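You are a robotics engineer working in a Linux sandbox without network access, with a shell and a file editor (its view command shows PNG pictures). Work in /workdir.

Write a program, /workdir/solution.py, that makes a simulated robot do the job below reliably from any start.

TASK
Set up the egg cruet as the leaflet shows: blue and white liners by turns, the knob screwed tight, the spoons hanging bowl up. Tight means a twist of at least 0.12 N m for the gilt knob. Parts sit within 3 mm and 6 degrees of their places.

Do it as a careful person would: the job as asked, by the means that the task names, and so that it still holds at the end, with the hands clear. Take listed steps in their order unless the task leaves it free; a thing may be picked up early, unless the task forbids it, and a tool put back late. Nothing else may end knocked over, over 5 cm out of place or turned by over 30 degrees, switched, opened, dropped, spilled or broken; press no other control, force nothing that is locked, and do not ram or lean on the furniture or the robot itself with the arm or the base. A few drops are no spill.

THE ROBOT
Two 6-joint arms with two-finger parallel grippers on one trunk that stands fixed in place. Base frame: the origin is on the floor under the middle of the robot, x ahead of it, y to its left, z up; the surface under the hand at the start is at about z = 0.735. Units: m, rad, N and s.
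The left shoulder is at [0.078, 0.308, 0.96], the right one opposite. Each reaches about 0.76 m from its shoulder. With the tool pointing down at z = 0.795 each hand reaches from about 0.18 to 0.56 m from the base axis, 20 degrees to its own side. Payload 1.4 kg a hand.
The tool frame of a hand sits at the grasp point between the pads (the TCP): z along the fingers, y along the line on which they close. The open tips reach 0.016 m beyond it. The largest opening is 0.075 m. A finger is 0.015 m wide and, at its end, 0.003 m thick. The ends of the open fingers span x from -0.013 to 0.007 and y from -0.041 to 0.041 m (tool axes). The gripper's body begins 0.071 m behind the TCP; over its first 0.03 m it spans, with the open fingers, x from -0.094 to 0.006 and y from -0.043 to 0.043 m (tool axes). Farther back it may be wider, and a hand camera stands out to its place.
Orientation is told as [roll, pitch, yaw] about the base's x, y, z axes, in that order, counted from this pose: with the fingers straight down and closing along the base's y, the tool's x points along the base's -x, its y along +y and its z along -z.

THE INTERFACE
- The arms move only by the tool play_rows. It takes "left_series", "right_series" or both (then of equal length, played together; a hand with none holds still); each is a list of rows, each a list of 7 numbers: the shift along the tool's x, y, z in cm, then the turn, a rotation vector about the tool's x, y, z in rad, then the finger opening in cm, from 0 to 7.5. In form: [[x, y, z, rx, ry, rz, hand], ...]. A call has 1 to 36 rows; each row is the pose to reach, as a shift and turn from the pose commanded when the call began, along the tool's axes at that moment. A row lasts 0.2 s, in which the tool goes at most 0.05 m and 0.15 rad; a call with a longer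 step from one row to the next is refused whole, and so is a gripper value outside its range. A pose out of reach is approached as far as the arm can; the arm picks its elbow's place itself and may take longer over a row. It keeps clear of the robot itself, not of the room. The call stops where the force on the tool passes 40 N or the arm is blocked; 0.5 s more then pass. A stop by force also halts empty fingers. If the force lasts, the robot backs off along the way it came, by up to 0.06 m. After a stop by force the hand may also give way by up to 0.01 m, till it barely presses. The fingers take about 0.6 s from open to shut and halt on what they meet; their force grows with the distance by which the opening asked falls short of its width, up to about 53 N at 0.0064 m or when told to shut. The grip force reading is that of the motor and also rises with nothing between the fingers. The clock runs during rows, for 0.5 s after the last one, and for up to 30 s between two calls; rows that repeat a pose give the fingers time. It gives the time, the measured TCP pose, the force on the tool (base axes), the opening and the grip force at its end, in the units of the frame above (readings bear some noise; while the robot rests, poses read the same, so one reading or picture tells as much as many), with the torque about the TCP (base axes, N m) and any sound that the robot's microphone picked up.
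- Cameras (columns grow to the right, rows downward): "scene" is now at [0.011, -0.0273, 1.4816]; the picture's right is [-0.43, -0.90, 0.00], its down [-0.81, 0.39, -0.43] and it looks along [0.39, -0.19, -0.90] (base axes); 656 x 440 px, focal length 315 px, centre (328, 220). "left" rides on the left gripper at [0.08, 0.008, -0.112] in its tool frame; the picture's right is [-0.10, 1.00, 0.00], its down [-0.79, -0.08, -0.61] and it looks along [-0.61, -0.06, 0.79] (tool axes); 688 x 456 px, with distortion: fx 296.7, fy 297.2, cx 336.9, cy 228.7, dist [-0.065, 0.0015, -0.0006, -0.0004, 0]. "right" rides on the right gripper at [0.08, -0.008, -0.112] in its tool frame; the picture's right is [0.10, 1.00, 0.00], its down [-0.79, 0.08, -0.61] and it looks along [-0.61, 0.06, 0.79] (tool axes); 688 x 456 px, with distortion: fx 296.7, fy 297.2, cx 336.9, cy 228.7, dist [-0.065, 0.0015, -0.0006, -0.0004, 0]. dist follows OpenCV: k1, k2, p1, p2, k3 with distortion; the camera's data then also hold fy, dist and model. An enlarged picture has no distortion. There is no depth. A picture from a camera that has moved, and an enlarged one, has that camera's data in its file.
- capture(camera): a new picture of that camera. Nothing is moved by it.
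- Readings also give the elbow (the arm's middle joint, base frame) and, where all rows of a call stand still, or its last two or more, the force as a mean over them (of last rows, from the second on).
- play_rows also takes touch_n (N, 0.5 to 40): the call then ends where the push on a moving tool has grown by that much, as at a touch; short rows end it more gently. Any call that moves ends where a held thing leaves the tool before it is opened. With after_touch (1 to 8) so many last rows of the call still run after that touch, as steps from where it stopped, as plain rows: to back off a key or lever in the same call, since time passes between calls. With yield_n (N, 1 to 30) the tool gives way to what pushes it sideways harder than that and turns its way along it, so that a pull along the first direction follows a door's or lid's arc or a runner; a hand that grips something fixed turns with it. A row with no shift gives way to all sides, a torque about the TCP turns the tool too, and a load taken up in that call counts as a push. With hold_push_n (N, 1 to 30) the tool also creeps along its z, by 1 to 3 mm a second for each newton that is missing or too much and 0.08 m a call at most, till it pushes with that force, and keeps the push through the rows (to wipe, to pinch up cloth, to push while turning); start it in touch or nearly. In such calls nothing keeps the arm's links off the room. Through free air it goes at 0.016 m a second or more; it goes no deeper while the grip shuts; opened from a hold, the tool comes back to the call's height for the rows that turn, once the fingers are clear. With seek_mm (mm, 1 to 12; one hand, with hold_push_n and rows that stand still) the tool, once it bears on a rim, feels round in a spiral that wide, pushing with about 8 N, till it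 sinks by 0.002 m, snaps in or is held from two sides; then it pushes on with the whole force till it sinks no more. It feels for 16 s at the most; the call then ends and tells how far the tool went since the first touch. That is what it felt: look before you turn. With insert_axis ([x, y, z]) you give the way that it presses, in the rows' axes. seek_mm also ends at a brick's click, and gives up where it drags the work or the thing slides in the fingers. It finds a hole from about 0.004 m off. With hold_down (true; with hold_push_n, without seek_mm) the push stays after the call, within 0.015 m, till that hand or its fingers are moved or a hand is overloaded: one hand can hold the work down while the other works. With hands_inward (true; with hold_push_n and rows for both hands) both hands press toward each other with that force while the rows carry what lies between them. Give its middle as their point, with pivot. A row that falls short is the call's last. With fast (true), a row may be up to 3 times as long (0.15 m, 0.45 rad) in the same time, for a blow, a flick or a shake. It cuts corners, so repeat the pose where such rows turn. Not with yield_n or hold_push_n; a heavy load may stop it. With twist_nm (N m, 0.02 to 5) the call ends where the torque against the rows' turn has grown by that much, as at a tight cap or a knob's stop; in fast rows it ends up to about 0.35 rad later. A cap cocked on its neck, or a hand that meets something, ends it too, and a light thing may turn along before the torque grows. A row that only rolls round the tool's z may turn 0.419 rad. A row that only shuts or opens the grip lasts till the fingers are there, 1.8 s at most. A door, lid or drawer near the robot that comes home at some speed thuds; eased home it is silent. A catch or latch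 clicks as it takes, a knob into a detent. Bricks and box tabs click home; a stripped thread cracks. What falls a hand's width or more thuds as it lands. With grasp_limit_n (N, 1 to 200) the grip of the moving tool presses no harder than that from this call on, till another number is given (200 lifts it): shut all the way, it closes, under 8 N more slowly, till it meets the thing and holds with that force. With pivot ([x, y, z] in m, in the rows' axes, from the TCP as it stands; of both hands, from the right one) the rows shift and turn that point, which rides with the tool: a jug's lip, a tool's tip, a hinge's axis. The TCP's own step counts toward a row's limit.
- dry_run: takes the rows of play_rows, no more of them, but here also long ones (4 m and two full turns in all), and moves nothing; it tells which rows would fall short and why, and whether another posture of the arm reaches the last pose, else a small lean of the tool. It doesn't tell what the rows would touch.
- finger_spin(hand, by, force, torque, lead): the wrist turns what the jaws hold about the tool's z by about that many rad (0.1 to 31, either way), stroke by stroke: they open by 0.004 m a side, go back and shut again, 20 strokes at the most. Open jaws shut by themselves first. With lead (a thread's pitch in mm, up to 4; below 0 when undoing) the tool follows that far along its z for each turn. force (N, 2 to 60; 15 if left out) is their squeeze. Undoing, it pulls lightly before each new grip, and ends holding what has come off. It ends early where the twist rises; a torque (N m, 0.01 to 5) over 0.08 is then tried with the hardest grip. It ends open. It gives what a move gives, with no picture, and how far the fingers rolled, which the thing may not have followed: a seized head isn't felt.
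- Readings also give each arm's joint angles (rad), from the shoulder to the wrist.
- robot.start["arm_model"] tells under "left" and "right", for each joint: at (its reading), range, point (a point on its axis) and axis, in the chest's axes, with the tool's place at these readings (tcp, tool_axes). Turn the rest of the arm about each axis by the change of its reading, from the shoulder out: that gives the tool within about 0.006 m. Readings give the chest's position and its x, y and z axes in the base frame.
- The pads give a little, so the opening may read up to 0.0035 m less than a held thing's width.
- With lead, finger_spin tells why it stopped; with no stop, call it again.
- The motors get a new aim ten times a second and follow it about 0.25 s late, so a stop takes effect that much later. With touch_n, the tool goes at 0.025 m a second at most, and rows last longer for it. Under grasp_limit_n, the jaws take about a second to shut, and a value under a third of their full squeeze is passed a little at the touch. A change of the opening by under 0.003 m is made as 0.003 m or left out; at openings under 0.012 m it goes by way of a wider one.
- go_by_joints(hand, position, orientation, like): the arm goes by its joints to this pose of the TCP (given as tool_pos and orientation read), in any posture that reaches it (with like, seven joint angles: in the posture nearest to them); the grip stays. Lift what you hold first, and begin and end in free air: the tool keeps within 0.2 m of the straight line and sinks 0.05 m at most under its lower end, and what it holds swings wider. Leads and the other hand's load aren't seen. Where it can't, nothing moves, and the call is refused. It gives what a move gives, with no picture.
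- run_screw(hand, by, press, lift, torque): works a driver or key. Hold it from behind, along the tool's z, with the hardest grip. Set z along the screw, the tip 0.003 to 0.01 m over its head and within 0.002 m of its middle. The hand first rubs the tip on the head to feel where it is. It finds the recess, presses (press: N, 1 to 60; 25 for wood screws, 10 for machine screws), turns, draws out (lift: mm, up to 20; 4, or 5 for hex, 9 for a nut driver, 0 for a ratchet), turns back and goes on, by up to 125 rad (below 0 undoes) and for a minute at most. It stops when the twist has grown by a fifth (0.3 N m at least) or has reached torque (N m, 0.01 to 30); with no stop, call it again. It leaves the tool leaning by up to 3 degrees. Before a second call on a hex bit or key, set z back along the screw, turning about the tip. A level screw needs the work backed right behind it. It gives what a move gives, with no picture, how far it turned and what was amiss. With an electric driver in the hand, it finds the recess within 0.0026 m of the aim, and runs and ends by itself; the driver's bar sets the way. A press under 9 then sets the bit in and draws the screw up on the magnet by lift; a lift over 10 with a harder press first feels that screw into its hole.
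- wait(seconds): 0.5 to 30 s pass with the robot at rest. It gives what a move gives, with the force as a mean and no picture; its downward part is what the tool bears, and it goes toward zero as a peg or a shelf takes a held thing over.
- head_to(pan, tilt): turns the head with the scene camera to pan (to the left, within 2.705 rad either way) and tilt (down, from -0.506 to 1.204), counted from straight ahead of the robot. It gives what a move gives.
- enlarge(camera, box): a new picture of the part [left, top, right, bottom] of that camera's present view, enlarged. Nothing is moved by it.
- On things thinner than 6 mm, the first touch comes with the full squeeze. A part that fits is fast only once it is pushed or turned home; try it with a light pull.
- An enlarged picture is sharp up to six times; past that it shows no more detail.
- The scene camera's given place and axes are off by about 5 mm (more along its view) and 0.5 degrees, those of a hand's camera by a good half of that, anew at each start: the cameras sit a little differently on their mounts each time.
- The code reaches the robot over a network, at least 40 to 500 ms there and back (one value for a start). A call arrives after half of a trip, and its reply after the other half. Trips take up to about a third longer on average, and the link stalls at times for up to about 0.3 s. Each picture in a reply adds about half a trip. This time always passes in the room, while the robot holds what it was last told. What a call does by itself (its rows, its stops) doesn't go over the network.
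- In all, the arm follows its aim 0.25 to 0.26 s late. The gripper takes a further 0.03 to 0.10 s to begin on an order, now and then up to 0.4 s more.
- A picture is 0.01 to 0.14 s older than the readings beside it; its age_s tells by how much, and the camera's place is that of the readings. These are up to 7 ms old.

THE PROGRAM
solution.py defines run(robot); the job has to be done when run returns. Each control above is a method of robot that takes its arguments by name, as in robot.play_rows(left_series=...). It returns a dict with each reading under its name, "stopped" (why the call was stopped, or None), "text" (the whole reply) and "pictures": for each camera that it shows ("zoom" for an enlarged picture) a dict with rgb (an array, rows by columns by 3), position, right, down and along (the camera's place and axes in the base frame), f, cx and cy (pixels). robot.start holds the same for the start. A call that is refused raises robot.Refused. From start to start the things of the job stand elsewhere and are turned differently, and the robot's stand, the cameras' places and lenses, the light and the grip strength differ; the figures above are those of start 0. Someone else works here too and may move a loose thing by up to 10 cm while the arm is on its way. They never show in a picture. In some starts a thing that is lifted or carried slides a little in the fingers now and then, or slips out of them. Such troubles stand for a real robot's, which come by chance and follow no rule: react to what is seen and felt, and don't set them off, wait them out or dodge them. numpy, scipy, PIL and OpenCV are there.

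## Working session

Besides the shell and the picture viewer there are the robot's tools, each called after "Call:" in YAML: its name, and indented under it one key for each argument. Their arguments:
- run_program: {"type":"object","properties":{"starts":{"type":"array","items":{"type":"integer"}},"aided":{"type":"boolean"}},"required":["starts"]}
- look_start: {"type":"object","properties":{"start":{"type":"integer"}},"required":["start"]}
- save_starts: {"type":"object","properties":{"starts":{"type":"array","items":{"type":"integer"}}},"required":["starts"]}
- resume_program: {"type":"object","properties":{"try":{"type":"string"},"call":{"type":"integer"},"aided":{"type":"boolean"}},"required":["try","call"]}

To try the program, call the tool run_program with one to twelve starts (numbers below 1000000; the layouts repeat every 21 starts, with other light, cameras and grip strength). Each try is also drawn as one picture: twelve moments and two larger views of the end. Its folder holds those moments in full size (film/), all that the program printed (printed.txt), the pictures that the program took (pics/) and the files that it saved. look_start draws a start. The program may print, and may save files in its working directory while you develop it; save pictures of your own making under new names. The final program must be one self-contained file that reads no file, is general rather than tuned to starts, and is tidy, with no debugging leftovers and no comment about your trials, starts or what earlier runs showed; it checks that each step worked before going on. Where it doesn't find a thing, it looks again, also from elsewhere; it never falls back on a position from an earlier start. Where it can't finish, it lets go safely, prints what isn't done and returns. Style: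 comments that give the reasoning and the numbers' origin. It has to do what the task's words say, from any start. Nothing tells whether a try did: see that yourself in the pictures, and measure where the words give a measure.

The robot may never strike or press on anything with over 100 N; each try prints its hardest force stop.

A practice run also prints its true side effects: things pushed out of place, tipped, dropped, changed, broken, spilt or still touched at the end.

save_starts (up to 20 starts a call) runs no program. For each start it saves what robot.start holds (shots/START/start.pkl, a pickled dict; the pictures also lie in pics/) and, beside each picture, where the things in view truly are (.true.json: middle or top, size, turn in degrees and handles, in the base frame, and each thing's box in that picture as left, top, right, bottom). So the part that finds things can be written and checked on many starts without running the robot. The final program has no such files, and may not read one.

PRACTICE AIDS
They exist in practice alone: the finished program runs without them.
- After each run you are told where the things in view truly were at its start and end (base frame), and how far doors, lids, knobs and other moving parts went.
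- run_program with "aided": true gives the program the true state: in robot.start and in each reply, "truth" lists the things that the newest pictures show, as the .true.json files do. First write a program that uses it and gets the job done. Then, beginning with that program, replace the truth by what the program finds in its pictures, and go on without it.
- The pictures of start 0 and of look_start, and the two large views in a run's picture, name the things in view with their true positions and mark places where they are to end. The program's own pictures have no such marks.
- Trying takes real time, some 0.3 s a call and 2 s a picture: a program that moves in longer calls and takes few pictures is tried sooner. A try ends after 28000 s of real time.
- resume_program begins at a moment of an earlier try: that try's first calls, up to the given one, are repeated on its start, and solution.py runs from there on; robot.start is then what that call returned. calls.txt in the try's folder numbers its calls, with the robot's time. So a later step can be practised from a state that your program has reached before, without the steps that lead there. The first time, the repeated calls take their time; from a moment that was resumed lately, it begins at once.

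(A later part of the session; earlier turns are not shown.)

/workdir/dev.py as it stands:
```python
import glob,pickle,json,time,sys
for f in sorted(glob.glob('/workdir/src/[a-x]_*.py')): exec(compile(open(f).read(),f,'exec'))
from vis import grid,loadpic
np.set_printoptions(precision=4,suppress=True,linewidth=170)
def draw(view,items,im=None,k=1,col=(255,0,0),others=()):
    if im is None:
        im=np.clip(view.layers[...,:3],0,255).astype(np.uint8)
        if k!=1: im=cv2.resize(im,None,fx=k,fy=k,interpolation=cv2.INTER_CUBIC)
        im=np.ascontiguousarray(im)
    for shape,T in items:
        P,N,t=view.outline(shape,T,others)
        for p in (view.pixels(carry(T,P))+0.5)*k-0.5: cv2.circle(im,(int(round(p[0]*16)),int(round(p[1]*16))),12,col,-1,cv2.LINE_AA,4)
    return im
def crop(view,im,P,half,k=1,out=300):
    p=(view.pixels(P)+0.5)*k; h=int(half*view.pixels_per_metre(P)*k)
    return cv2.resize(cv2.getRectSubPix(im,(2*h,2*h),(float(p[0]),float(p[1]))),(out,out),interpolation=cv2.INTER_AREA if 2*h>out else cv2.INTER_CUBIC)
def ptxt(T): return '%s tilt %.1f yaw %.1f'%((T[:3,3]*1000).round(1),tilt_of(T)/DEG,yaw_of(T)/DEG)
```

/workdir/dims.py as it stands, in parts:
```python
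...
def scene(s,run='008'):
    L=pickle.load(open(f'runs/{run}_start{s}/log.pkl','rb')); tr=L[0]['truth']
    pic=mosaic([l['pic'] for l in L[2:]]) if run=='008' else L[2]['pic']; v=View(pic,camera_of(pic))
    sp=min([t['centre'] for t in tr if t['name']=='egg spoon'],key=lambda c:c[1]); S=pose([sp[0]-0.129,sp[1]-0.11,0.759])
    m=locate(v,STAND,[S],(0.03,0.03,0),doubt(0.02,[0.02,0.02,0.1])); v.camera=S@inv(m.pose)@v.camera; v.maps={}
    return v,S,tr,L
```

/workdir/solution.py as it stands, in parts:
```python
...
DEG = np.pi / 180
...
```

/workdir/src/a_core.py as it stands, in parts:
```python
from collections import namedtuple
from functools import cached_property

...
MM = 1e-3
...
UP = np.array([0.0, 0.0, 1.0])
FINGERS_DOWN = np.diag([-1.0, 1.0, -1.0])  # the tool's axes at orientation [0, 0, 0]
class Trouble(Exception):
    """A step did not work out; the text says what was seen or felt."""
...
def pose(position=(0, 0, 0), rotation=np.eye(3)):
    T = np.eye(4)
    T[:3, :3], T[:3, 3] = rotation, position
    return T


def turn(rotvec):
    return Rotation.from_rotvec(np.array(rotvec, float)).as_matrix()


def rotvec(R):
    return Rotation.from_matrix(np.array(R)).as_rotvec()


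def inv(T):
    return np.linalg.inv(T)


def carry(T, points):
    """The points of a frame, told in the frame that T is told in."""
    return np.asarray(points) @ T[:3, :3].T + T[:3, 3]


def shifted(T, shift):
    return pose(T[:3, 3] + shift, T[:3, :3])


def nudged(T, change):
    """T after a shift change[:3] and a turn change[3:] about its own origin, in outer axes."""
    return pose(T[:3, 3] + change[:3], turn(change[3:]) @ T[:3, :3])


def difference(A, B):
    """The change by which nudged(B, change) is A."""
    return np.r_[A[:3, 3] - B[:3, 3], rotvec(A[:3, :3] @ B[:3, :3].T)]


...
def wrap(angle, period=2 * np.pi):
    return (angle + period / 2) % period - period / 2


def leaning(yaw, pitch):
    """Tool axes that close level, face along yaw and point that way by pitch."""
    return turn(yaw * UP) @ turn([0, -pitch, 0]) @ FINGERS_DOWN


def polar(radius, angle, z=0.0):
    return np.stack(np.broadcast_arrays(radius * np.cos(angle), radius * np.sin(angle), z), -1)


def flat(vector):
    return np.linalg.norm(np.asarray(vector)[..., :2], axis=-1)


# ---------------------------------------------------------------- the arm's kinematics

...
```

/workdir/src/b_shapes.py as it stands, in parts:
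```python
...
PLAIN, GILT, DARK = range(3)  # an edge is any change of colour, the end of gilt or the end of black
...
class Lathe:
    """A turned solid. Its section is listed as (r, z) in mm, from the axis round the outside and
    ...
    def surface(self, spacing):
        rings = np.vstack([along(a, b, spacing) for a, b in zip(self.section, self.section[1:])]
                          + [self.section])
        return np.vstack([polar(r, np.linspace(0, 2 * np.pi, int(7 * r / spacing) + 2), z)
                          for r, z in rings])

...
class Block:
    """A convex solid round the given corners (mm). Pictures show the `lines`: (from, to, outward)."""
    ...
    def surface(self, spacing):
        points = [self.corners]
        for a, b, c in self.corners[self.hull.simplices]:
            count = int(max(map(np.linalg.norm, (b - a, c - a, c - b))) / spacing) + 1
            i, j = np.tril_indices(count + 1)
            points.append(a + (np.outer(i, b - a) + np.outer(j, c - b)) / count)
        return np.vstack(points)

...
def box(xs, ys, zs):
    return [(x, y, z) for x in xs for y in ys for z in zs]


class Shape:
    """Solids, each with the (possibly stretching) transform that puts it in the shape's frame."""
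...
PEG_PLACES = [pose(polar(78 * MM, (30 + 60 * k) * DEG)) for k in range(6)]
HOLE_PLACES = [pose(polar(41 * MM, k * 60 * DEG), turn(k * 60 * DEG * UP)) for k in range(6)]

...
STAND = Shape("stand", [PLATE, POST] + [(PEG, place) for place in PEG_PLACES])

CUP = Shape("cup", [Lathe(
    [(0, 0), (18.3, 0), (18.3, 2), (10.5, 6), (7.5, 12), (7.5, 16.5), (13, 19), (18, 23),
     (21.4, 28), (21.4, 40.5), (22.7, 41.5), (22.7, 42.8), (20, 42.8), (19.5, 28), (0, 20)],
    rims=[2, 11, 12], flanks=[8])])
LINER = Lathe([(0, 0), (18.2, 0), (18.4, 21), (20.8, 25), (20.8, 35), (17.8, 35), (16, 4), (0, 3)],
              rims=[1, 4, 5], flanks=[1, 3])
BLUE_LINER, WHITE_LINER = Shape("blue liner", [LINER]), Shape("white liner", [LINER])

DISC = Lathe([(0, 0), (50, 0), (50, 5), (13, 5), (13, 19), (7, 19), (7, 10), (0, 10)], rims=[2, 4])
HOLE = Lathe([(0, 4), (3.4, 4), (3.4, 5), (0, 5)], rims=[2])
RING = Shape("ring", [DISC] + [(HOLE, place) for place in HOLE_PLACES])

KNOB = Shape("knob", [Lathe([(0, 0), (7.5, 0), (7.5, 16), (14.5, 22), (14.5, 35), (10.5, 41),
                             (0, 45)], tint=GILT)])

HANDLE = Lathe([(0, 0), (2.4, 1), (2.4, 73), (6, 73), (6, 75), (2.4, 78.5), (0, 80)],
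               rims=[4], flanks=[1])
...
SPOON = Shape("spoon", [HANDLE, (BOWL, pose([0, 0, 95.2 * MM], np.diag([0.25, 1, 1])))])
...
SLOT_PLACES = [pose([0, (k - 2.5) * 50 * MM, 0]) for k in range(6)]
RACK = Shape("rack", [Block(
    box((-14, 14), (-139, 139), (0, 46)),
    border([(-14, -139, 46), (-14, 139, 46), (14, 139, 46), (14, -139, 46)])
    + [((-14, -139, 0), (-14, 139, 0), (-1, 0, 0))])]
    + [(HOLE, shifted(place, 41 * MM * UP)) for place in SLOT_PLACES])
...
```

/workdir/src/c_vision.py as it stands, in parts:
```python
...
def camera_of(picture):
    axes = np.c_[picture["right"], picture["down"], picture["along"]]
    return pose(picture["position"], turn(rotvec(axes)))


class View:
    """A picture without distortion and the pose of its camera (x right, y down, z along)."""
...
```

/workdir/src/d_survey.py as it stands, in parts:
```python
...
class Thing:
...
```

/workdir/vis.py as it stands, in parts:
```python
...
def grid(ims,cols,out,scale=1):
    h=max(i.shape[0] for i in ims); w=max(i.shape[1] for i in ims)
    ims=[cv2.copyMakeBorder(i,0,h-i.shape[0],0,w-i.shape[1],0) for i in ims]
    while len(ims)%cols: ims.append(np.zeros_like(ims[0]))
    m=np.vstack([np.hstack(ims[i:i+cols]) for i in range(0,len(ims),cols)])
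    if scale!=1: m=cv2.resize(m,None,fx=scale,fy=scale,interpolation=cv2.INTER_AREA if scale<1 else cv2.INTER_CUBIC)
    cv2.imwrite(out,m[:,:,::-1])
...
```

View /workdir/pics/a.png

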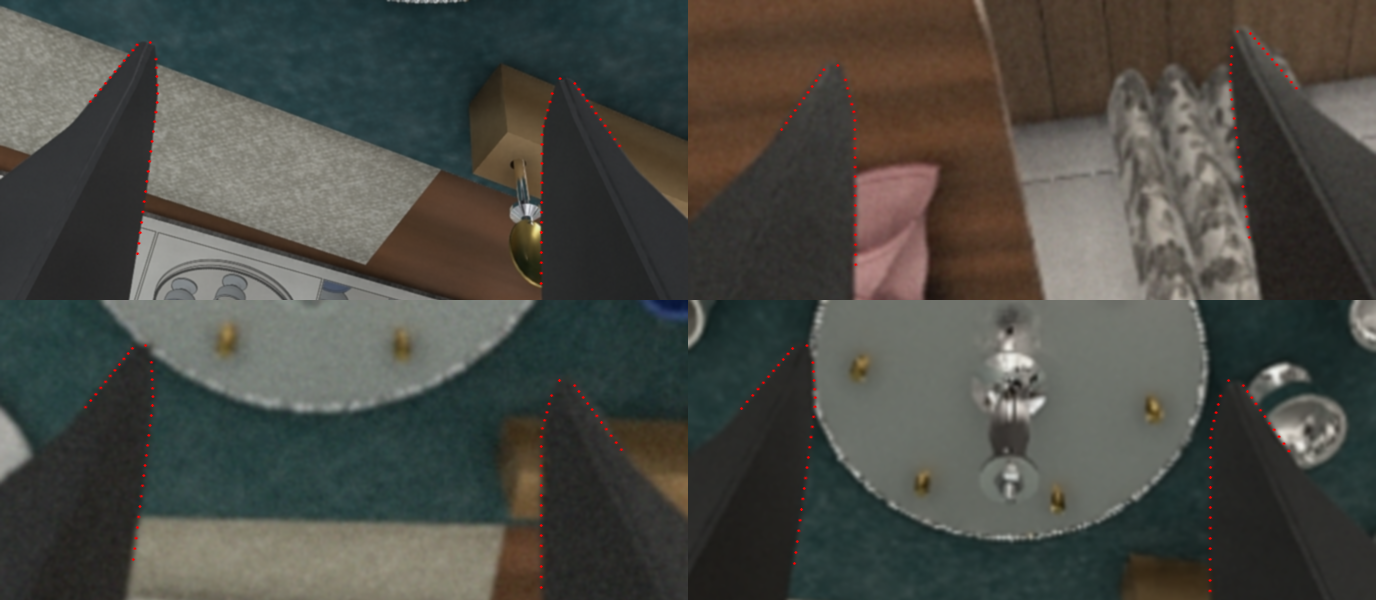

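```bash
cd /workdir; python - <<'E'
s=open('src/a_core.py').read()
i=s.index("# ---------------------------------------------------------------- the arm's kinematics")
s=s[:i]+'''def spun(angles):
    """Poses turned about z by each of the angles."""
    T = np.tile(np.eye(4), (np.size(angles), 1, 1))
    T[:, :3, :3] = turn(np.outer(angles, UP))
    return T


def angle_about(axis, u, v):
    """The turn about the axis that brings u into line with v."""
    return np.arctan2(np.cross(u, v) @ axis, np.sum(u * v, -1) - (u @ axis) * (v @ axis))


# ---------------------------------------------------------------- the arm's kinematics

class Chain:
    """One arm as robot.start["arm_model"] gives it; works on many postures at once. The joints are
    a swivel, three parallel hinges, a side hinge and a roll whose axis meets that of the last."""

    JOINTS = [0, 1, 3, 4, 5, 6]  # the third of the seven listed joints does not move

    def __init__(self, start, side, offsets=0.0, footing=np.eye(4)):
        model = start["arm_model"][side]
        chest = footing @ pose(start["chest position"], np.array(start["chest axes"]).T)
        self.zero = np.array(model["at"])[self.JOINTS] - offsets
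        self.low, self.high = np.array(model["range"])[self.JOINTS].T
        self.points = carry(chest, np.array(model["point"])[self.JOINTS])
        axes = np.array(model["axis"])[self.JOINTS] @ chest[:3, :3].T
        self.axes = axes / np.linalg.norm(axes, axis=1, keepdims=True)
        self.tool = chest @ pose(model["tcp"], turn(rotvec(np.array(model["tool_axes"]).T)))

    def forward(self, q):
        q = np.atleast_2d(q)
        T = np.tile(np.eye(4), (len(q), 1, 1))
        for axis, point, angle in zip(self.axes, self.points, (q - self.zero).T):
            joint = np.tile(np.eye(4), (len(q), 1, 1))
            joint[:, :3, :3] = turn(angle[:, None] * axis)
            joint[:, :3, 3] = point - joint[:, :3, :3] @ point
            T = T @ joint
        return T @ self.tool

    def inverse(self, goals):
        """The elbow-up posture for each goal, or the nearest one that the joints allow, and the
        reserve (m) to the end of reach or of a joint's range (below 0: the goal is missed)."""
        swivel, hinge, _, _, side, roll = self.axes
        base, shoulder, elbow, wrist, on_side, on_roll = self.points
        centre = on_roll + roll * ((on_side - on_roll) @ roll)
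        motion = np.reshape(goals, (-1, 4, 4)) @ inv(self.tool)
        moved = motion[:, :3, :3] @ centre + motion[:, :3, 3]
        q0 = angle_about(swivel, np.cross(hinge, swivel), moved - base)
        back = turn(-q0[:, None] * swivel)
        R, moved = back @ motion[:, :3, :3], (back @ (moved - base)[..., None])[..., 0] + base
        # Only the side hinge can take the roll axis out of the plane of the three hinges.
        way = np.sign(np.cross(side, roll) @ hinge)
        q4 = way * (np.arcsin(np.clip(R @ roll @ hinge, -1, 1)) - np.arcsin(roll @ hinge))
        bent = turn(q4[:, None] * side)
        pitch = angle_about(hinge, bent @ roll, R @ roll)
        q5 = angle_about(roll, hinge @ R, hinge @ bent)
        span = moved - turn(pitch[:, None] * hinge) @ (centre - wrist) - shoulder
        upper, lower = (np.linalg.norm(np.cross(v, hinge)) for v in (elbow - shoulder, wrist - elbow))
        distance = np.linalg.norm(np.cross(span, hinge), axis=1)
        longest = upper + lower - 4 * MM  # the joints get too quick where the arm is straight
        cosine = (np.minimum(distance, longest) ** 2 - upper ** 2 - lower ** 2) / (2 * upper * lower)
        bend = np.arccos(np.clip(cosine, -1, 1)) - angle_about(hinge, elbow - shoulder, wrist - elbow)
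        q1 = angle_about(hinge, elbow - shoulder + turn(bend[:, None] * hinge) @ (wrist - elbow), span)
        q = self.zero + np.c_[q0, q1, bend, pitch - q1 - bend, q4, q5]
        q = wrap(q - (self.low + self.high) / 2) + (self.low + self.high) / 2
        to_stop = np.minimum(q - self.low, self.high - q).min(1) - 0.02
        reserve = np.minimum(longest - distance, 0.15 * to_stop)  # 0.15 m: about the hand's length
        return np.clip(q, self.low + 0.02, self.high - 0.02), reserve
'''
open('src/a_core.py','w').write(s)
s=open('src/b_shapes.py').read()
a=s.index('CUP = Shape'); b=s.index('HANDLE =')
s=s[:a]+'''CUP = Shape("cup", [Lathe(
    [(0, 0), (18.35, 0), (18.35, 1.7), (10.5, 6), (7.5, 12), (7.5, 16.5), (13, 19), (18, 23),
     (21.4, 28), (21.4, 40.5), (22.65, 41.5), (22.65, 42.8), (19.3, 42.8), (19, 28), (0, 20)],
    rims=[2, 11, 12], flanks=[8])])
LINER = Lathe([(0, 0), (16.6, 0), (17.9, 22), (20.8, 27), (20.8, 35), (17.7, 35), (15, 4), (0, 3)],
              rims=[1, 4, 5], flanks=[1])
BLUE_LINER, WHITE_LINER = Shape("blue liner", [LINER]), Shape("white liner", [LINER])

DISC = Lathe([(0, 0), (50, 0), (50, 5), (14, 5), (14, 19), (7, 19), (7, 10), (0, 10)], rims=[2, 4])
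HOLE = Lathe([(0, 4), (3.3, 4), (3.3, 5), (0, 5)], rims=[2])
RING = Shape("ring", [DISC] + [(HOLE, place) for place in HOLE_PLACES])

KNOB = Shape("knob", [Lathe([(0, 0), (7.5, 0), (7.5, 13.7), (13.5, 20), (13.5, 33), (10.5, 37.4),
                             (0, 41.2)], tint=GILT)])

'''+s[b:]
s=s.replace('polar(41 * MM, k * 60','polar(40 * MM, k * 60')
s+='''

# ---------------------------------------------------------------- the hand, in its tool frame

def finger(way):
    """One finger (way: 1 or -1 along y) with the jaws shut; its lines are the outline that the
    hand's camera sees round the tip."""
    corners = [(x, way * y, z) for z, back, thick in ((16, -5, 3), (0, -17, 5), (-12, -26, 7))
               for x in (back, 7) for y in (0, thick)]
    lines = [((3.6, 0, 14.9), (-5.5, 0, 14.4), (0, -1, 0)), ((-5.5, 0, 14.4), (-24.7, 0, -10), (0, -1, 0)),
             ((5, 0.3, 16.7), (5, 2.3, 16.7), (0, 0, 1)), ((7, 2.4, 13), (7, 6.2, -8), (0, 1, 0))]
    root = [(x, way * y, z) for z, back, thick in ((-12, -26, 7), (-58, -82, 30))
            for x in (back, 6) for y in (0, thick)]
    return Block(corners), Block(root), Block(box((0, 1), (0, 1), (-90, -91)), np.array(lines) * [1, way, 1], DARK)


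FINGERS = {way: finger(way) for way in (1, -1)}
PALM = [Block(box((-94, 6), (-52, 52), (-100, -60))),
        (Lathe([(0, -260), (42, -260), (42, -190), (31, -170), (31, -100), (0, -100)]),
         pose([-44 * MM, 0, 0])),  # the gripper's motor and the wrist, round the roll axis
        Block(box((-15, 70), (-18, 18), (-138, -112))),  # the camera's bracket
        Block(box((62, 114), (-30, 30), (-146, -100)))]  # the camera, on either hand


@cache
def hand_shape(millimetres):
    """The hand with its jaws open by so many mm."""
    return Shape("hand", PALM + [(block, pose([0, way * millimetres * MM / 2, 0]))
                                 for way in FINGERS for block in FINGERS[way][:2]])


def finger_lines(opening):
    return Shape("fingers", [(FINGERS[way][2], pose([0, way * opening / 2, 0])) for way in FINGERS])
'''
open('src/b_shapes.py','w').write(s)
s=open('src/a_core.py').read().replace('import cached_property','import cache, cached_property'); open('src/a_core.py','w').write(s)
E
cat > t1.py <<'E'
from dev import *
for s in (0,5):
  st=pickle.load(open(f'shots/{s}/start.pkl','rb'))
  for side in('left','right'):
    ch=Chain(st,side,np.random.randn(6)*0.04,pose([0.01,0,0.004],turn([0.003,0.002,0])))
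    q=np.random.uniform([-1,-0.5,0.5,-1.4,0.5,-2],[1,1.6,2.7,1.4,2.6,2],(2000,6)); T=ch.forward(q); t=time.time(); q2,res=ch.inverse(T); t=time.time()-t
    e=np.abs(q2-q).max(1); T2=ch.forward(q2); print(t,np.percentile(e,[50,90,99]),np.percentile(np.linalg.norm(T2[:,:3,3]-T[:,:3,3],axis=1),[50,90,99])*1000,(res>0).mean())
    ch=Chain(st,side); print(ch.inverse(pose(st[side+'_tool_pos'],Rotation.from_euler('xyz',st[side+'_orientation']).as_matrix()@FINGERS_DOWN)),st[side+'_joint angles'])
print(len(hand_shape(50).surface(0.012)),len(hand_shape(50).surface(0.004)))
E
python t1.py
```

```text
0.002596139907836914 [3.1415 3.1417 3.142 ] [231.7593 574.8085 733.9761] 0.0645
(array([[ 2.7083, -1.5159,  1.6189,  1.5159,  1.5607,  2.0395]]), array([-0.2402])) [-0.433, 0.094, 0.0, 1.799, 1.243, 1.581, -0.431]
0.0022742748260498047 [0.0001 0.0003 3.1415] [ 0.0301  0.035  35.1168] 0.9805
(array([[0.3157, 0.2857, 1.5598, 1.2989, 1.5667, 0.3155]]), array([0.0325])) [0.316, 0.286, 0.0, 1.562, 1.297, 1.566, 0.316]
0.0022923946380615234 [3.1417 3.1418 3.1423] [206.9837 555.5485 719.9264] 0.0745
(array([[-2.5631, -1.4987,  1.2662, -1.5159,  1.5629, -2.0395]]), array([-0.211])) [0.346, 0.333, 0.0, 1.501, 1.323, 1.578, 0.347]
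0.002377748489379883 [0.0001 0.0002 3.1414] [ 0.0173  0.0275 12.7132] 0.987
(array([[-0.5388,  0.0898,  1.8045,  1.247 ,  1.5811, -0.5368]]), array([0.0403])) [-0.538, 0.091, 0.0, 1.803, 1.248, 1.581, -0.536]
1473 12742
```

```bash
cd /workdir; python -c "
import pickle
st=pickle.load(open('shots/0/start.pkl','rb')); m=st['arm_model']['left']; print(m['axis'],m['range'],m['point'])"
```

```text
[[0.0, 0.0, -1.0], [-0.4192, 0.9079, 0.0], [0.0, 0.0, 0.0], [-0.4192, 0.9079, 0.0], [-0.4192, 0.9079, 0.0], [0.9079, 0.4192, 0.0066], [-0.0013, -0.0129, 0.9999]] [[-2.58309, 3.01942], [-1.53589, 2.05949], [0.0, 0.0], [0.03491, 3.05433], [-1.53589, 1.53589], [0.03491, 3.10669], [-2.05949, 2.05949]] [[0.06, 0.3, -0.0409], [0.0782, 0.3084, 0.0], [0.0782, 0.3084, 0.0], [0.1008, 0.3188, 0.2628], [0.329, 0.4242, 0.2421], [0.3653, 0.441, 0.1684], [0.3295, 0.4249, 0.1329]]
```

```bash
cd /workdir; sed -i 's/angle_about(swivel, np.cross(hinge, swivel), moved - base)/angle_about(swivel, np.cross(hinge, UP), moved - base)/' src/a_core.py; python t1.py | head -3
cat > src/e_arm.py <<'E'


# ---------------------------------------------------------------- keeping clear

class Terrain:
    """The heights of all things over a grid. Each counts as solid down to the table, so that
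    whatever is clear of it at one height is clear all the way up."""

    CELL, LAYERS = 2 * MM, 14
    CORNER, SIZE = np.array([-0.2, -0.9]), (650, 900)

    def __init__(self, things, floor):
        self.floor = floor
        heights = np.zeros(self.SIZE, np.float32)
        for thing in things:
            points = carry(thing.pose, thing.shape.cloud)
            np.maximum.at(heights.ravel(), self.cells(points), np.float32(points[:, 2]))
        layers = []
        for k in range(self.LAYERS):  # crosses and squares by turns widen it evenly all round
            form = cv2.MORPH_CROSS if k % 2 else cv2.MORPH_RECT
            heights = cv2.dilate(heights, cv2.getStructuringElement(form, (3, 3))) + self.CELL
            layers.append(heights.ravel())
        self.layers = np.stack(layers, 1)

    def cells(self, points):
        index = ((points[..., :2] - self.CORNER) / self.CELL).astype(int)
        return np.ravel_multi_index((index[..., 0], index[..., 1]), self.SIZE, mode="clip")

    def room(self, poses, cloud):
        """For each pose of the cloud, its least distance from the things (up to 28 mm) and from the
        floor. What lies at or beyond the TCP is meant to come near the floor."""
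        points = cloud @ poses[:, :3, :3].transpose(0, 2, 1) + poses[:, None, :3, 3]
        free = (points[..., 2:] > self.layers[self.cells(points)]).all(1).sum(1) * self.CELL
        above = points[..., 2] - self.floor + np.where(cloud[:, 2] > -0.012, 0.012, 0)
        return np.minimum(free, above.min(1))


@cache
def hand_cloud(millimetres):
    """Points on the hand, closer together on the fingers, which pass nearest to things."""
    coarse, fine = (hand_shape(millimetres).surface(spacing) for spacing in (0.016, 0.006))
    return np.vstack([coarse, fine[fine[:, 2] > -0.035]])


def crowding(room):
    """The cost of passing this near to a thing: the hand's place is sure to a few mm only."""
    return np.exp(-room / (5 * MM))


# ---------------------------------------------------------------- one arm with its hand and camera

class Arm:
    """Moves one hand in the world's frame. The joints' readings are off by constant angles, and the
    camera sits a little askew; both are worked out from sightings of known points."""

    # Expected errors: six joints, the arm's footing (shift and tilt), the camera (shift and turn).
    ERRORS = np.r_[[0.04] * 6, [8 * MM] * 3, [0.005] * 3, [3 * MM] * 3, [0.005] * 3]

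    def __init__(self, robot, side):
        self.robot, self.side, start = robot, side, robot.start
        self.model = self.chain = Chain(start, side)
        self.lens = start["pictures"][side]
        self.read(start)
        self.aim, self.opening = self.q, self.width
        self.told_mount = self.mount = inv(self.model.forward(self.q)[0]) @ camera_of(self.lens)
        self.errors, self.sightings, self.seen_tcp = np.zeros(len(self.ERRORS)), [], None

    def read(self, reply):
        axes = Rotation.from_euler("xyz", reply[self.side + "_orientation"]).as_matrix()
        self.q = self.model.inverse(pose(reply[self.side + "_tool_pos"], axes @ FINGERS_DOWN))[0][0]
        self.width, self.reply = reply[self.side + "_grip_width"], reply

    @property
    def tool(self):
        return self.chain.forward(self.q)[0]

    @property
    def aimed(self):
        return self.chain.forward(self.aim)[0]

    @property
    def solids(self):
        return hand_shape(round(self.width / MM)).at(self.tool)

    # ------------------------------------------------------------ seeing and calibrating

    def look(self, points, margin=0.01):
        """An enlargement of the hand camera's picture round the points."""
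        seen = carry(inv(self.tool @ self.mount), points)
        slopes, spare = seen[:, :2] / seen[:, 2:], margin / seen[:, 2:]
        slopes = np.clip(np.vstack([slopes - spare, slopes + spare]), -1.2, 1.2)
        slopes *= 1 + self.lens["dist"][0] * np.sum(slopes ** 2, 1, keepdims=True)
        picture = enlargement(self.robot, self.side, self.lens, slopes)
        self.q = self.model.inverse(camera_of(picture) @ inv(self.told_mount))[0][0]
        return View(picture, self.tool @ self.mount)

    def with_errors(self, errors):
        centre = pose(self.model.points[0])
        footing = centre @ nudged(np.eye(4), errors[6:12]) @ inv(centre)
        return Chain(self.robot.start, self.side, errors[:6], footing), nudged(self.told_mount, errors[12:])

    def calibrate(self, seen=(), true=(), spread=1.0 * MM):
        """Learns that the points which the camera now places at `seen` really lie at `true`."""
        for a, b in zip(seen, true):
            self.sightings.append((self.q, carry(inv(self.tool @ self.mount), a), b, spread))
        q, seen, true, spread = map(np.array, zip(*self.sightings))

        def misses(scaled):
            chain, mount = self.with_errors(scaled * self.ERRORS)
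            cameras = chain.forward(q) @ mount
            miss = (cameras[:, :3, :3] @ seen[..., None])[..., 0] + cameras[:, :3, 3] - true
            tcp = [] if self.seen_tcp is None else carry(mount, self.seen_tcp) / (0.1 * MM)
            return np.r_[(miss / spread[:, None]).ravel(), tcp, scaled]

        self.errors = self.ERRORS * least_squares(misses, self.errors / self.ERRORS, loss="soft_l1",
                                                  f_scale=2, max_nfev=30).x
        self.chain, self.mount = self.with_errors(self.errors)

    # ------------------------------------------------------------ moving

    def play(self, postures, step, **options):
        """Plays a path of postures in rows of at most `step` (m), gently at both ends. Rows count
        from the pose last commanded, which is kept as self.aim. Gives the reason of a stop."""
        path = self.model.forward(np.vstack([self.aim, postures]))
        moves = np.array([difference(b, a) for a, b in zip(path, path[1:])])
        lengths = np.r_[0, np.cumsum(np.maximum(np.linalg.norm(moves[:, :3], axis=1) / step,
                                                np.linalg.norm(moves[:, 3:], axis=1) / 0.11) + 1e-9)]
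        count = int(np.ceil(lengths[-1]))
        marks = np.r_[0.35, np.arange(1, count), count - 0.35, count] * lengths[-1] / count
        rows = np.transpose([np.interp(marks, lengths, joint)
                             for joint in np.vstack([self.aim, postures]).T])
        for part in np.array_split(rows, -(-len(rows) // 36)):
            series = [[float(v) for v in (*T[:3, 3] * 100, *rotvec(T[:3, :3]), self.opening * 100)]
                      for T in inv(self.model.forward(self.aim)[0]) @ self.model.forward(part)]
            self.read(self.robot.play_rows(**{self.side + "_series": series}, **options))
            self.aim = self.q if self.reply["stopped"] else part[-1]
            if self.reply["stopped"]:
                break
        return self.reply["stopped"]

    def line(self, start, goal):
        """Postures along the straight way from one pose to another, as far as they are in reach."""
        change = difference(goal, start)
        count = int(max(np.linalg.norm(change[:3]) / 0.01, np.linalg.norm(change[3:]) / 0.08)) + 1
        return self.chain.inverse([nudged(start, change * (k + 1) / count) for k in range(count)])[0]

    def glide(self, goal, step=0.012, **options):
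        return self.play(self.line(self.aimed, goal), step, **options)

    def sink(self, goal, step=0.008, **options):
        """Goes down to the goal from a pose that was itself reached going down. The joints' friction
        leaves the hand about as far off its aim each time, so the aim is counted from the hand."""
        self.aim = self.q
        return self.glide(goal, step, **options)

    def jaws(self, opening, **options):
        self.opening = float(np.clip(opening, 0, 0.075))
        row = [0.0] * 6 + [self.opening * 100]
        self.read(self.robot.play_rows(**{self.side + "_series": [row]}, **options))

    def travel(self, goal, terrain, load=np.zeros((0, 3))):
        """Goes up, across by the joints, and down to the goal, as high as the things in between
        call for. `load` are the points of what the hand holds."""
        cloud = np.vstack([hand_cloud(round(max(self.width, self.opening) / MM)), load])
        start, rises, best = self.aimed, (0.0, 0.025, 0.055, 0.09, 0.13, 0.18), (np.inf, 0, None)
        ups, downs = ([self.line(T, shifted(T, rise * UP)) for rise in rises] for T in (start, goal))
        up_rooms, down_rooms = ([terrain.room(self.chain.forward(q), cloud) for q in lines]
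                                for lines in (ups, downs))
        for i, j in sorted(np.ndindex(len(rises), len(rises)), key=sum):
            cost = 3 * (rises[i] + rises[j])
            if j > 0 and cost < best[0]:
                across = np.linspace(ups[i][-1], downs[j][-1], 30)
                rooms = terrain.room(self.chain.forward(across), cloud)
                cost += 5 * crowding(rooms).mean() + 5 * crowding(rooms.min())
                least = min(rooms.min(), up_rooms[i][-1], down_rooms[j][-1])
                path = np.vstack([ups[i], across, downs[j][::-1], self.chain.inverse(goal)[0]])
                best = min(best, (cost, least, path), key=lambda option: option[0])
        if best[1] <= 0:
            raise Trouble(f"the {self.side} hand has no clear way")
        stop = self.play(best[2], 0.03)
        if stop:
            raise Trouble(f"the {self.side} hand was stopped on its way ({stop})")


def enlargement(robot, camera, lens, slopes):
    """The camera's picture enlarged round the given directions, but not past its sharpness."""
    size = np.array(lens["rgb"].shape[1::-1])
    pixels = np.clip(slopes * lens["f"] + [lens["cx"], lens["cy"]], 0, size)
    half = size / 2 * np.clip(np.max(np.ptp(pixels, axis=0) / size), 1 / 6, 1)
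    middle = np.clip((pixels.min(0) + pixels.max(0)) / 2, half, size - half)
    corners = [int(round(v)) for v in (*(middle - half), *(middle + half))]
    return robot.enlarge(camera=camera, box=corners)["pictures"]["zoom"]
E
cat > t1.py <<'E'
from dev import *
t=time.time(); print(len(hand_cloud(50)),time.time()-t)
t=time.time(); th=[Thing(STAND,pose([0.4,0,0.759])),Thing(LEAFLET,pose([0.7,0,0.735])),Thing(RACK,pose([0.5,0.2,0.743]))]; print([len(x.shape.cloud) for x in th],time.time()-t)
t=time.time(); T=Terrain(th,0.743); print(time.time()-t)
P=np.array([pose([0.3,0,0.8+k*0.002],leaning(0,0)) for k in range(100)]); t=time.time(); print(T.room(P,hand_cloud(50))[::5],time.time()-t)
E
python t1.py
```

```text
0.0026922225952148438 [0.0001 0.0002 3.1419] [ 0.0292  0.0307 26.1587] 0.9695
(array([[-0.4333,  0.0938,  1.7987,  1.2422,  1.5809, -0.4315]]), array([0.041])) [-0.433, 0.094, 0.0, 1.799, 1.243, 1.581, -0.431]
0.0024809837341308594 [0.0001 0.0003 3.1419] [ 0.0301  0.035  28.9465] 0.9795
1331 0.014947652816772461
[48853, 206957, 28628] 0.4592001438140869
0.040033578872680664
[0.004 0.01  0.02  0.028 0.028 0.028 0.028 0.028 0.028 0.028 0.028 0.028 0.028 0.028 0.028 0.028 0.028 0.028 0.028 0.028] 0.014081954956054688
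```

```bash
cd /workdir; cat > src/f_plan.py <<'E'


# ---------------------------------------------------------------- choosing hand and grip

PAD = np.array([-1, 0, 10]) * MM  # the middle of the pads' last 12 mm, in the tool frame
TIP_CORNERS = np.array([[-5, 0, 16], [7, 0, 16]]) * MM
JAW_PLAY = 14 * MM  # the jaws come down this much wider than the thing

# width: between the pads; height: of PAD on the axis; lowest: the tips stay above it; lift: to come
# free of its place; entry: how far it slides onto its seat; squeeze (N); alike: turns that look alike
Handling = namedtuple("Handling", "width height lowest lift entry squeeze alike")
LINER_HANDLING = Handling(41.6 * MM, 31 * MM, 25.5 * MM, 0.0, 23 * MM, 20, 24)
HANDLING = {
    CUP: Handling(45.3 * MM, 36 * MM, 0.0, 0.0, 12 * MM, 25, 24),
    BLUE_LINER: LINER_HANDLING,
    WHITE_LINER: LINER_HANDLING,
    RING: Handling(28 * MM, 13 * MM, 8 * MM, 0.0, 16 * MM, 40, 6),
    KNOB: Handling(27 * MM, 27 * MM, 0.0, 0.0, 0.0, 30, 24),
    SPOON: Handling(22 * MM, 95 * MM, 0.0, 46 * MM, 73 * MM, 15, 1),
}

Plan = namedtuple("Plan", "cost arm thing grip goal")  # grip: the tool's pose in the thing's frame


def grip_at(shape, pitch):
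    """The tool's pose on an upright thing, closing along its y and pitched about that line."""
    handling, R = HANDLING[shape], leaning(0, pitch)
    below = -((TIP_CORNERS - PAD) @ R[2]).min()
    return pose(max(handling.height, handling.lowest + below) * UP - R @ PAD, R)


def pose_costs(arm, tools, rise, terrain, cloud):
    """How good each tool pose is to come down to from `rise` above: inf if it can't be done."""
    raised = tools.copy()
    raised[:, 2, 3] += rise
    (q, low), (_, high) = arm.chain.inverse(tools), arm.chain.inverse(raised)
    reserve, askew = np.minimum(low, high), np.abs(tools[:, 2, 1])
    fine = (reserve > 3 * MM) & (askew < 0.3) & (tools[:, 2, 2] < -0.5)
    costs = np.full(len(tools), np.inf)
    if fine.any():
        room = terrain.room(tools[fine], cloud)
        costs[fine] = np.where(room > 3 * MM, 3 * crowding(room), np.inf)
    return (costs + np.exp(-np.maximum(reserve, 0) / (8 * MM)) + 3 * askew ** 2
            + 0.4 * (1 + tools[:, 2, 2]) + 0.02 * q[:, 5] ** 2 + 0.05 * (q[:, 4] - np.pi / 2) ** 2)


def plan_move(arm, thing, goals, pitches, here, there, entry, penalties=0.0):
    """The best grip with which the arm can both take the thing and set it down at one of the goal
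    poses, or None. `here` and `there` are the terrains to keep clear of at the two ends."""
    handling = HANDLING[thing.shape]
    cloud = hand_cloud(round((handling.width + JAW_PLAY) / MM))
    steps = np.arange(0, 24, 12 if thing.shape is SPOON else 1)  # a spoon is taken by its edges
    level = 0.0 if thing.shape is SPOON else -np.arctan2(thing.pose[2, 1], thing.pose[2, 0])
    turns = spun(steps * 15 * DEG - level)
    grips = (turns[None] @ np.array([grip_at(thing.shape, p) for p in pitches])[:, None]).reshape(-1, 4, 4)
    taking = pose_costs(arm, thing.pose @ grips, max(handling.lift + 0.015, 0.035), here, cloud)
    kinds = {}  # of the grips that come to the same at the goal, only the best is followed up
    for k in np.argsort(-taking):
        if np.isfinite(taking[k]):
            kinds[k // len(steps), steps[k % len(steps)] % (24 // handling.alike)] = k
    if not kinds:
        return None
    chosen = list(kinds.values())
    tools = (goals[None] @ grips[chosen][:, None]).reshape(-1, 4, 4)
    costs = pose_costs(arm, tools, entry + 0.015, there, cloud).reshape(len(chosen), -1)
    costs += taking[chosen][:, None] + penalties
    i, j = np.unravel_index(np.argmin(costs), costs.shape)
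    return Plan(costs[i, j], arm, thing, grips[chosen[i]], goals[j]) if np.isfinite(costs[i, j]) else None
E
cat >> src/b_shapes.py <<'E'


# The robot's own deck and the foot of an arm, in the base frame.
DECK = Shape("deck", [Block(box((-100, 165), (-420, 420), (850, 860)))]
             + [(Lathe([(0, 860), (48, 860), (48, 1000), (0, 1000)]), pose([0.06, y, 0])) for y in (0.3, -0.3)])
E
cat > feas.py <<'E'
from dev import *
class R: pass
def layout(s):
    tr=json.load(open(glob.glob(f'shots/{s}/pics/*scene.true.json')[0]))['things']
    for f in glob.glob(f'shots/{s}/pics/*.true.json'):
        for t in json.load(open(f))['things']:
            if not any(np.allclose(t['centre'],u['centre']) for u in tr): tr.append(t)
    try: tr=pickle.load(open(f'runs/008_start{s}/log.pkl','rb'))[0]['truth']
    except: pass
    sp=min([t['centre'] for t in tr if t['name']=='egg spoon'],key=lambda c:c[1]); S=pose([sp[0]-0.129,sp[1]-0.11,0.759])
    rack=pose([sp[0],sp[1]+0.125,0.743]); things=[Thing(STAND,S),Thing(RACK,rack),Thing(DECK,np.eye(4))]+[Thing(SPOON,rack@p) for p in SLOT_PLACES]
    for t in tr:
        sh={'silver':CUP,'blue':BLUE_LINER,'white':WHITE_LINER,'spoon':RING}.get(t['name'].split()[0])
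        if sh: things.append(Thing(sh,pose([*t['centre'][:2],t['foot_top_z'][0]+(0.005 if t['tilt'] else 0)],turn((t['yaw']+30)*DEG*UP))))
    r=R(); r.start=pickle.load(open(f'shots/{s}/start.pkl','rb'))
    return S,things,[Arm(r,'left'),Arm(r,'right')]
def desc(p):
    if p is None: return 'NONE'
    return '%s%+.0f/%.1f'%(p.arm.side[0],np.arcsin(np.hypot(*p.grip[:2,2]))/DEG,p.cost)
if __name__=='__main__':
  P=np.arange(-25,56,5)*DEG
  for s in range(20):
    t0=time.time(); S,things,arms=layout(s); out=[]; hosts={}
    rnd=lambda T,n:T@spun(np.arange(n)*2*np.pi/n)
    for stage,seats in (('cup',[(CUP,S@p) for p in PEG_PLACES]),('liner',[((BLUE_LINER,WHITE_LINER)[k%2],S@shifted(p,0.02*UP)) for k,p in enumerate(PEG_PLACES)]),('ring',[(RING,shifted(S,0.084*UP))]),('spoon',[(SPOON,S@shifted(p,0.016*UP)) for p in HOLE_PLACES])):
        out.append('| '+stage); seats=list(enumerate(seats))
        if stage=='spoon': things.append(Thing(KNOB,shifted(S,0.103*UP)))
        while seats:
            loose=[t for t in things if t.shape in [x[1][0] for x in seats] and not hasattr(t,'done')]
            if not loose: break
            C=np.array([[flat(t.pose[:3,3]-T[:3,3])**2+(t.shape is not sh) for k,(sh,T) in seats] for t in loose]); best=[]
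            for i,j in zip(*linear_sum_assignment(C)):
                t=loose[i]; k,(sh,T)=seats[j]; here=Terrain([x for x in things if x is not t],0.743)
                there=Terrain([x for x in things if x is not t and x is not hosts.get(k)],0.743) if stage=='liner' else here
                if stage=='ring': there=Terrain([x for x in things if x is not t and x.shape is not STAND],0.743)
                n=6 if sh is RING else 24
                pl=[p for p in (plan_move(a,t,rnd(T,n),P,here,there,HANDLING[sh].entry) for a in arms) if p]
                best.append((min(pl,key=lambda p:p.cost) if pl else None,t,j))
            p,t,j=min(best,key=lambda b:b[0].cost if b[0] else 99); k,(sh,T)=seats.pop(j)
            out.append(desc(p)+('(%.2f,%.2f)'%tuple(t.pose[:2,3]) if p is None or p.cost>1.5 else '')); t.pose=T; t.done=True
            if sh is CUP: hosts[k]=t
    print(s,S[:2,3].round(2),' '.join(out),'%.0fs'%(time.time()-t0))
E
python feas.py
```

```text
0 [ 0.37 -0.2 ] | cup r+0/0.1 r+5/0.1 r+5/0.1 r+5/0.1 r+10/0.2 l+45/1.1 | liner r+0/0.1 r+0/0.1 r+15/0.1 r+0/0.1 r+25/0.2 r+10/0.2 | ring r+5/0.1 | spoon r+35/0.6 l+35/0.6 r+25/1.1 r+25/1.1 l+45/1.2 r+40/1.6(0.50,0.06) 7s
1 [ 0.42 -0.  ] | cup r+5/0.1 l+15/0.1 r+20/0.2 l+35/0.3 r+40/0.6 l+25/1.7(0.60,0.12) | liner r+5/0.1 l+5/0.1 r+15/0.1 l+5/0.1 l+20/0.1 r+10/0.1 | ring r+15/0.1 | spoon l+35/0.6 l+35/0.8 l+25/0.8 l+25/1.0 l+25/1.7(0.55,0.16) l+45/1.9(0.55,0.11) 5s
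2 [ 0.42 -0.15] | cup r+5/0.1 l+15/0.1 r+20/0.2 r+5/0.2 r+10/0.2 r+30/0.4 | liner r+5/0.1 r+0/0.1 r+15/0.1 l+20/0.1 r+30/0.3 l+40/0.3 | ring r+10/0.1 | spoon l+35/0.6 r+35/0.6 l+45/1.2 r+40/1.4 l+55/1.5 NONE(0.55,0.06) 5s
3 [ 0.37 -0.05] | cup r+5/0.1 l+0/0.1 r+20/0.1 r+5/0.1 l+30/0.3 l+20/0.3 | liner r+0/0.1 l+5/0.1 l+15/0.1 r+0/0.1 r+10/0.1 l+25/0.2 | ring r+10/0.1 | spoon l+35/0.6 r+40/0.7 l+25/1.0 r+50/1.5 l+15/1.6(0.50,0.21) l+20/1.8(0.50,0.16) 5s
4 [ 0.42 -0.2 ] | cup r+0/0.1 r+5/0.1 r+10/0.1 r+10/0.1 r+5/0.2 l+25/0.2 | liner r+5/0.1 r+5/0.1 r+15/0.1 r+20/0.1 r+25/0.2 l+45/0.3 | ring r+35/0.3 | spoon r+35/0.6 l+40/0.7 l+55/1.3 r+35/1.3 r+55/1.5 NONE(0.55,0.06) 5s
5 [ 0.42 -0.15] | cup r+15/0.1 r+10/0.1 l+20/0.2 l+25/0.2 r+30/0.4 l+35/0.5 | liner r+5/0.1 r+0/0.1 r+20/0.1 l+30/0.2 r+25/0.2 r+30/0.3 | ring r+25/0.2 | spoon l+35/0.6 r+35/0.6 l+45/1.2 r+40/1.4 l+55/1.5 NONE(0.55,0.06) 5s
6 [ 0.37 -0.05] | cup r+0/0.0 l+0/0.1 l+0/0.1 r+15/0.2 r+10/0.2 l+25/0.3 | liner r+0/0.1 l+5/0.1 r+0/0.1 l+15/0.1 r+20/0.2 l+30/0.2 | ring r+15/0.1 | spoon l+35/0.6 r+40/0.7 l+25/1.0 r+50/1.5 l+15/1.6(0.50,0.21) l+20/1.8(0.50,0.16) 6s
7 [ 0.42 -0.15] | cup r+5/0.0 r+10/0.1 r+10/0.1 r+5/0.1 l+30/0.2 r+35/0.5 | liner r+5/0.1 r+0/0.1 r+15/0.1 l+20/0.2 r+5/0.2 l+35/0.3 | ring r+30/0.2 | spoon l+35/0.6 r+35/0.6 l+45/1.2 r+40/1.4 l+55/1.5 NONE(0.55,0.06) 5s
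8 [ 0.37 -0.05] | cup r+5/0.1 r+15/0.1 l+0/0.1 r+5/0.1 l+10/0.2 r+5/0.3 | liner r+5/0.1 l+5/0.1 l+15/0.1 r+5/0.1 r+10/0.1 l+30/0.2 | ring r+5/0.1 | spoon l+35/0.6 r+40/0.7 l+25/1.0 r+50/1.5 l+15/1.6(0.50,0.21) l+20/1.8(0.50,0.16) 5s
9 [ 0.37 -0.05] | cup r+10/0.1 r+5/0.1 l+0/0.1 r+25/0.2 l+15/0.2 r+5/0.2 | liner r+0/0.1 r+0/0.1 l+5/0.1 r+10/0.1 l+20/0.2 l+35/0.2 | ring r+10/0.1 | spoon l+35/0.6 r+40/0.7 l+25/1.0 r+50/1.5 l+15/1.6(0.50,0.21) l+20/1.8(0.50,0.16) 6s
10 [ 0.42 -0.05] | cup r+5/0.1 l+15/0.1 l+0/0.1 l+20/0.2 r+20/0.2 r+30/0.4 | liner r+5/0.1 r+10/0.1 r+15/0.1 l+10/0.1 l+25/0.2 l+30/0.2 | ring r+25/0.2 | spoon l+35/0.6 r+45/0.8 l+30/1.1 l+55/1.5 r+55/1.6(0.55,0.11) NONE(0.55,0.16) 5s
11 [ 0.42 -0.1 ] | cup r+5/0.1 l+15/0.1 r+20/0.1 l+10/0.1 r+20/0.2 r+25/0.3 | liner r+10/0.1 r+15/0.1 r+0/0.1 l+10/0.1 l+25/0.2 r+10/0.3 | ring r+25/0.3 | spoon l+35/0.6 r+40/0.7 l+40/1.1 l+55/1.5 r+50/1.3 NONE(0.55,0.16) 5s
12 [ 0.32 -0.15] | cup r+5/0.0 r+5/0.1 r+5/0.1 r+5/0.3 r+5/0.4 r+5/0.4 | liner r+0/0.1 r+0/0.1 r+10/0.1 l+10/0.2 r+5/0.3 l+25/0.2 | ring r+10/0.2 | spoon l+25/0.5 r+10/0.6 r+35/0.8 l+45/1.1 l+30/1.7(0.45,0.11) NONE(0.45,0.06) 6s
13 [ 0.42 -0.05] | cup r+10/0.1 l+15/0.1 r+15/0.2 r+10/0.2 l+35/0.3 l+30/1.1 | liner l+10/0.1 l+15/0.1 r+10/0.1 r+0/0.1 r+20/0.1 l+25/0.2 | ring r+10/0.1 | spoon l+35/0.6 r+45/0.8 l+30/1.1 l+55/1.5 r+55/1.6(0.55,0.11) NONE(0.55,0.16) 5s
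14 [ 0.47 -0.1 ] | cup r+5/0.1 r+15/0.1 r+20/0.1 l+20/0.1 r+25/0.3 l+20/0.2 | liner r+15/0.1 r+0/0.1 r+15/0.1 l+25/0.2 l+20/0.2 l+40/0.3 | ring r+25/0.2 | spoon l+35/0.6 r+45/0.9 l+55/1.5 l+50/1.7(0.60,0.26) r+55/2.1(0.60,0.06) NONE(0.60,0.11) 5s
15 [ 0.42 -0.05] | cup r+10/0.1 l+15/0.1 l+0/0.1 r+15/0.1 l+0/0.2 l+30/1.0 | liner r+5/0.1 r+10/0.1 l+15/0.1 r+10/0.1 l+5/0.2 l+25/0.2 | ring r+25/0.1 | spoon l+35/0.6 r+45/0.8 l+30/1.1 l+55/1.5 r+55/1.6(0.55,0.11) NONE(0.55,0.16) 5s
16 [ 0.42 -0.15] | cup r+0/0.0 r+5/0.1 r+5/0.1 l+25/0.2 r+20/0.2 l+40/0.6 | liner r+15/0.1 r+5/0.1 r+0/0.1 l+20/0.2 l+25/0.2 l+35/0.3 | ring r+15/0.1 | spoon l+35/0.6 r+35/0.6 l+45/1.2 r+40/1.4 l+55/1.5 NONE(0.55,0.06) 5s
17 [ 0.37 -0.  ] | cup r+5/0.1 l+0/0.1 r+5/0.1 l+5/0.2 r+5/0.2 l+10/0.2 | liner r+5/0.1 r+15/0.1 l+15/0.1 r+5/0.1 l+10/0.1 l+0/0.1 | ring r+15/0.1 | spoon l+35/0.6 l+20/0.5 l+20/0.7 l+25/1.0 l+15/1.4 l+20/1.4 5s
18 [ 0.37 -0.  ] | cup r+5/0.1 l+5/0.1 l+0/0.1 r+20/0.2 l+10/0.2 r+5/0.3 | liner l+5/0.1 r+5/0.1 r+15/0.1 l+10/0.1 r+5/0.1 l+15/0.2 | ring r+15/0.1 | spoon l+35/0.6 l+20/0.5 l+20/0.7 l+25/1.0 l+15/1.4 l+20/1.4 5s
19 [ 0.42 -0.  ] | cup l+15/0.1 r+5/0.1 r+15/0.1 r+20/0.2 l+25/0.4 l+30/0.5 | liner l+5/0.1 r+5/0.1 r+15/0.1 r+15/0.1 l+30/0.2 l+35/0.3 | ring r+30/0.3 | spoon l+35/0.6 l+35/0.8 l+25/0.8 l+25/1.0 l+25/1.7(0.55,0.16) l+45/1.9(0.55,0.11) 5s
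```

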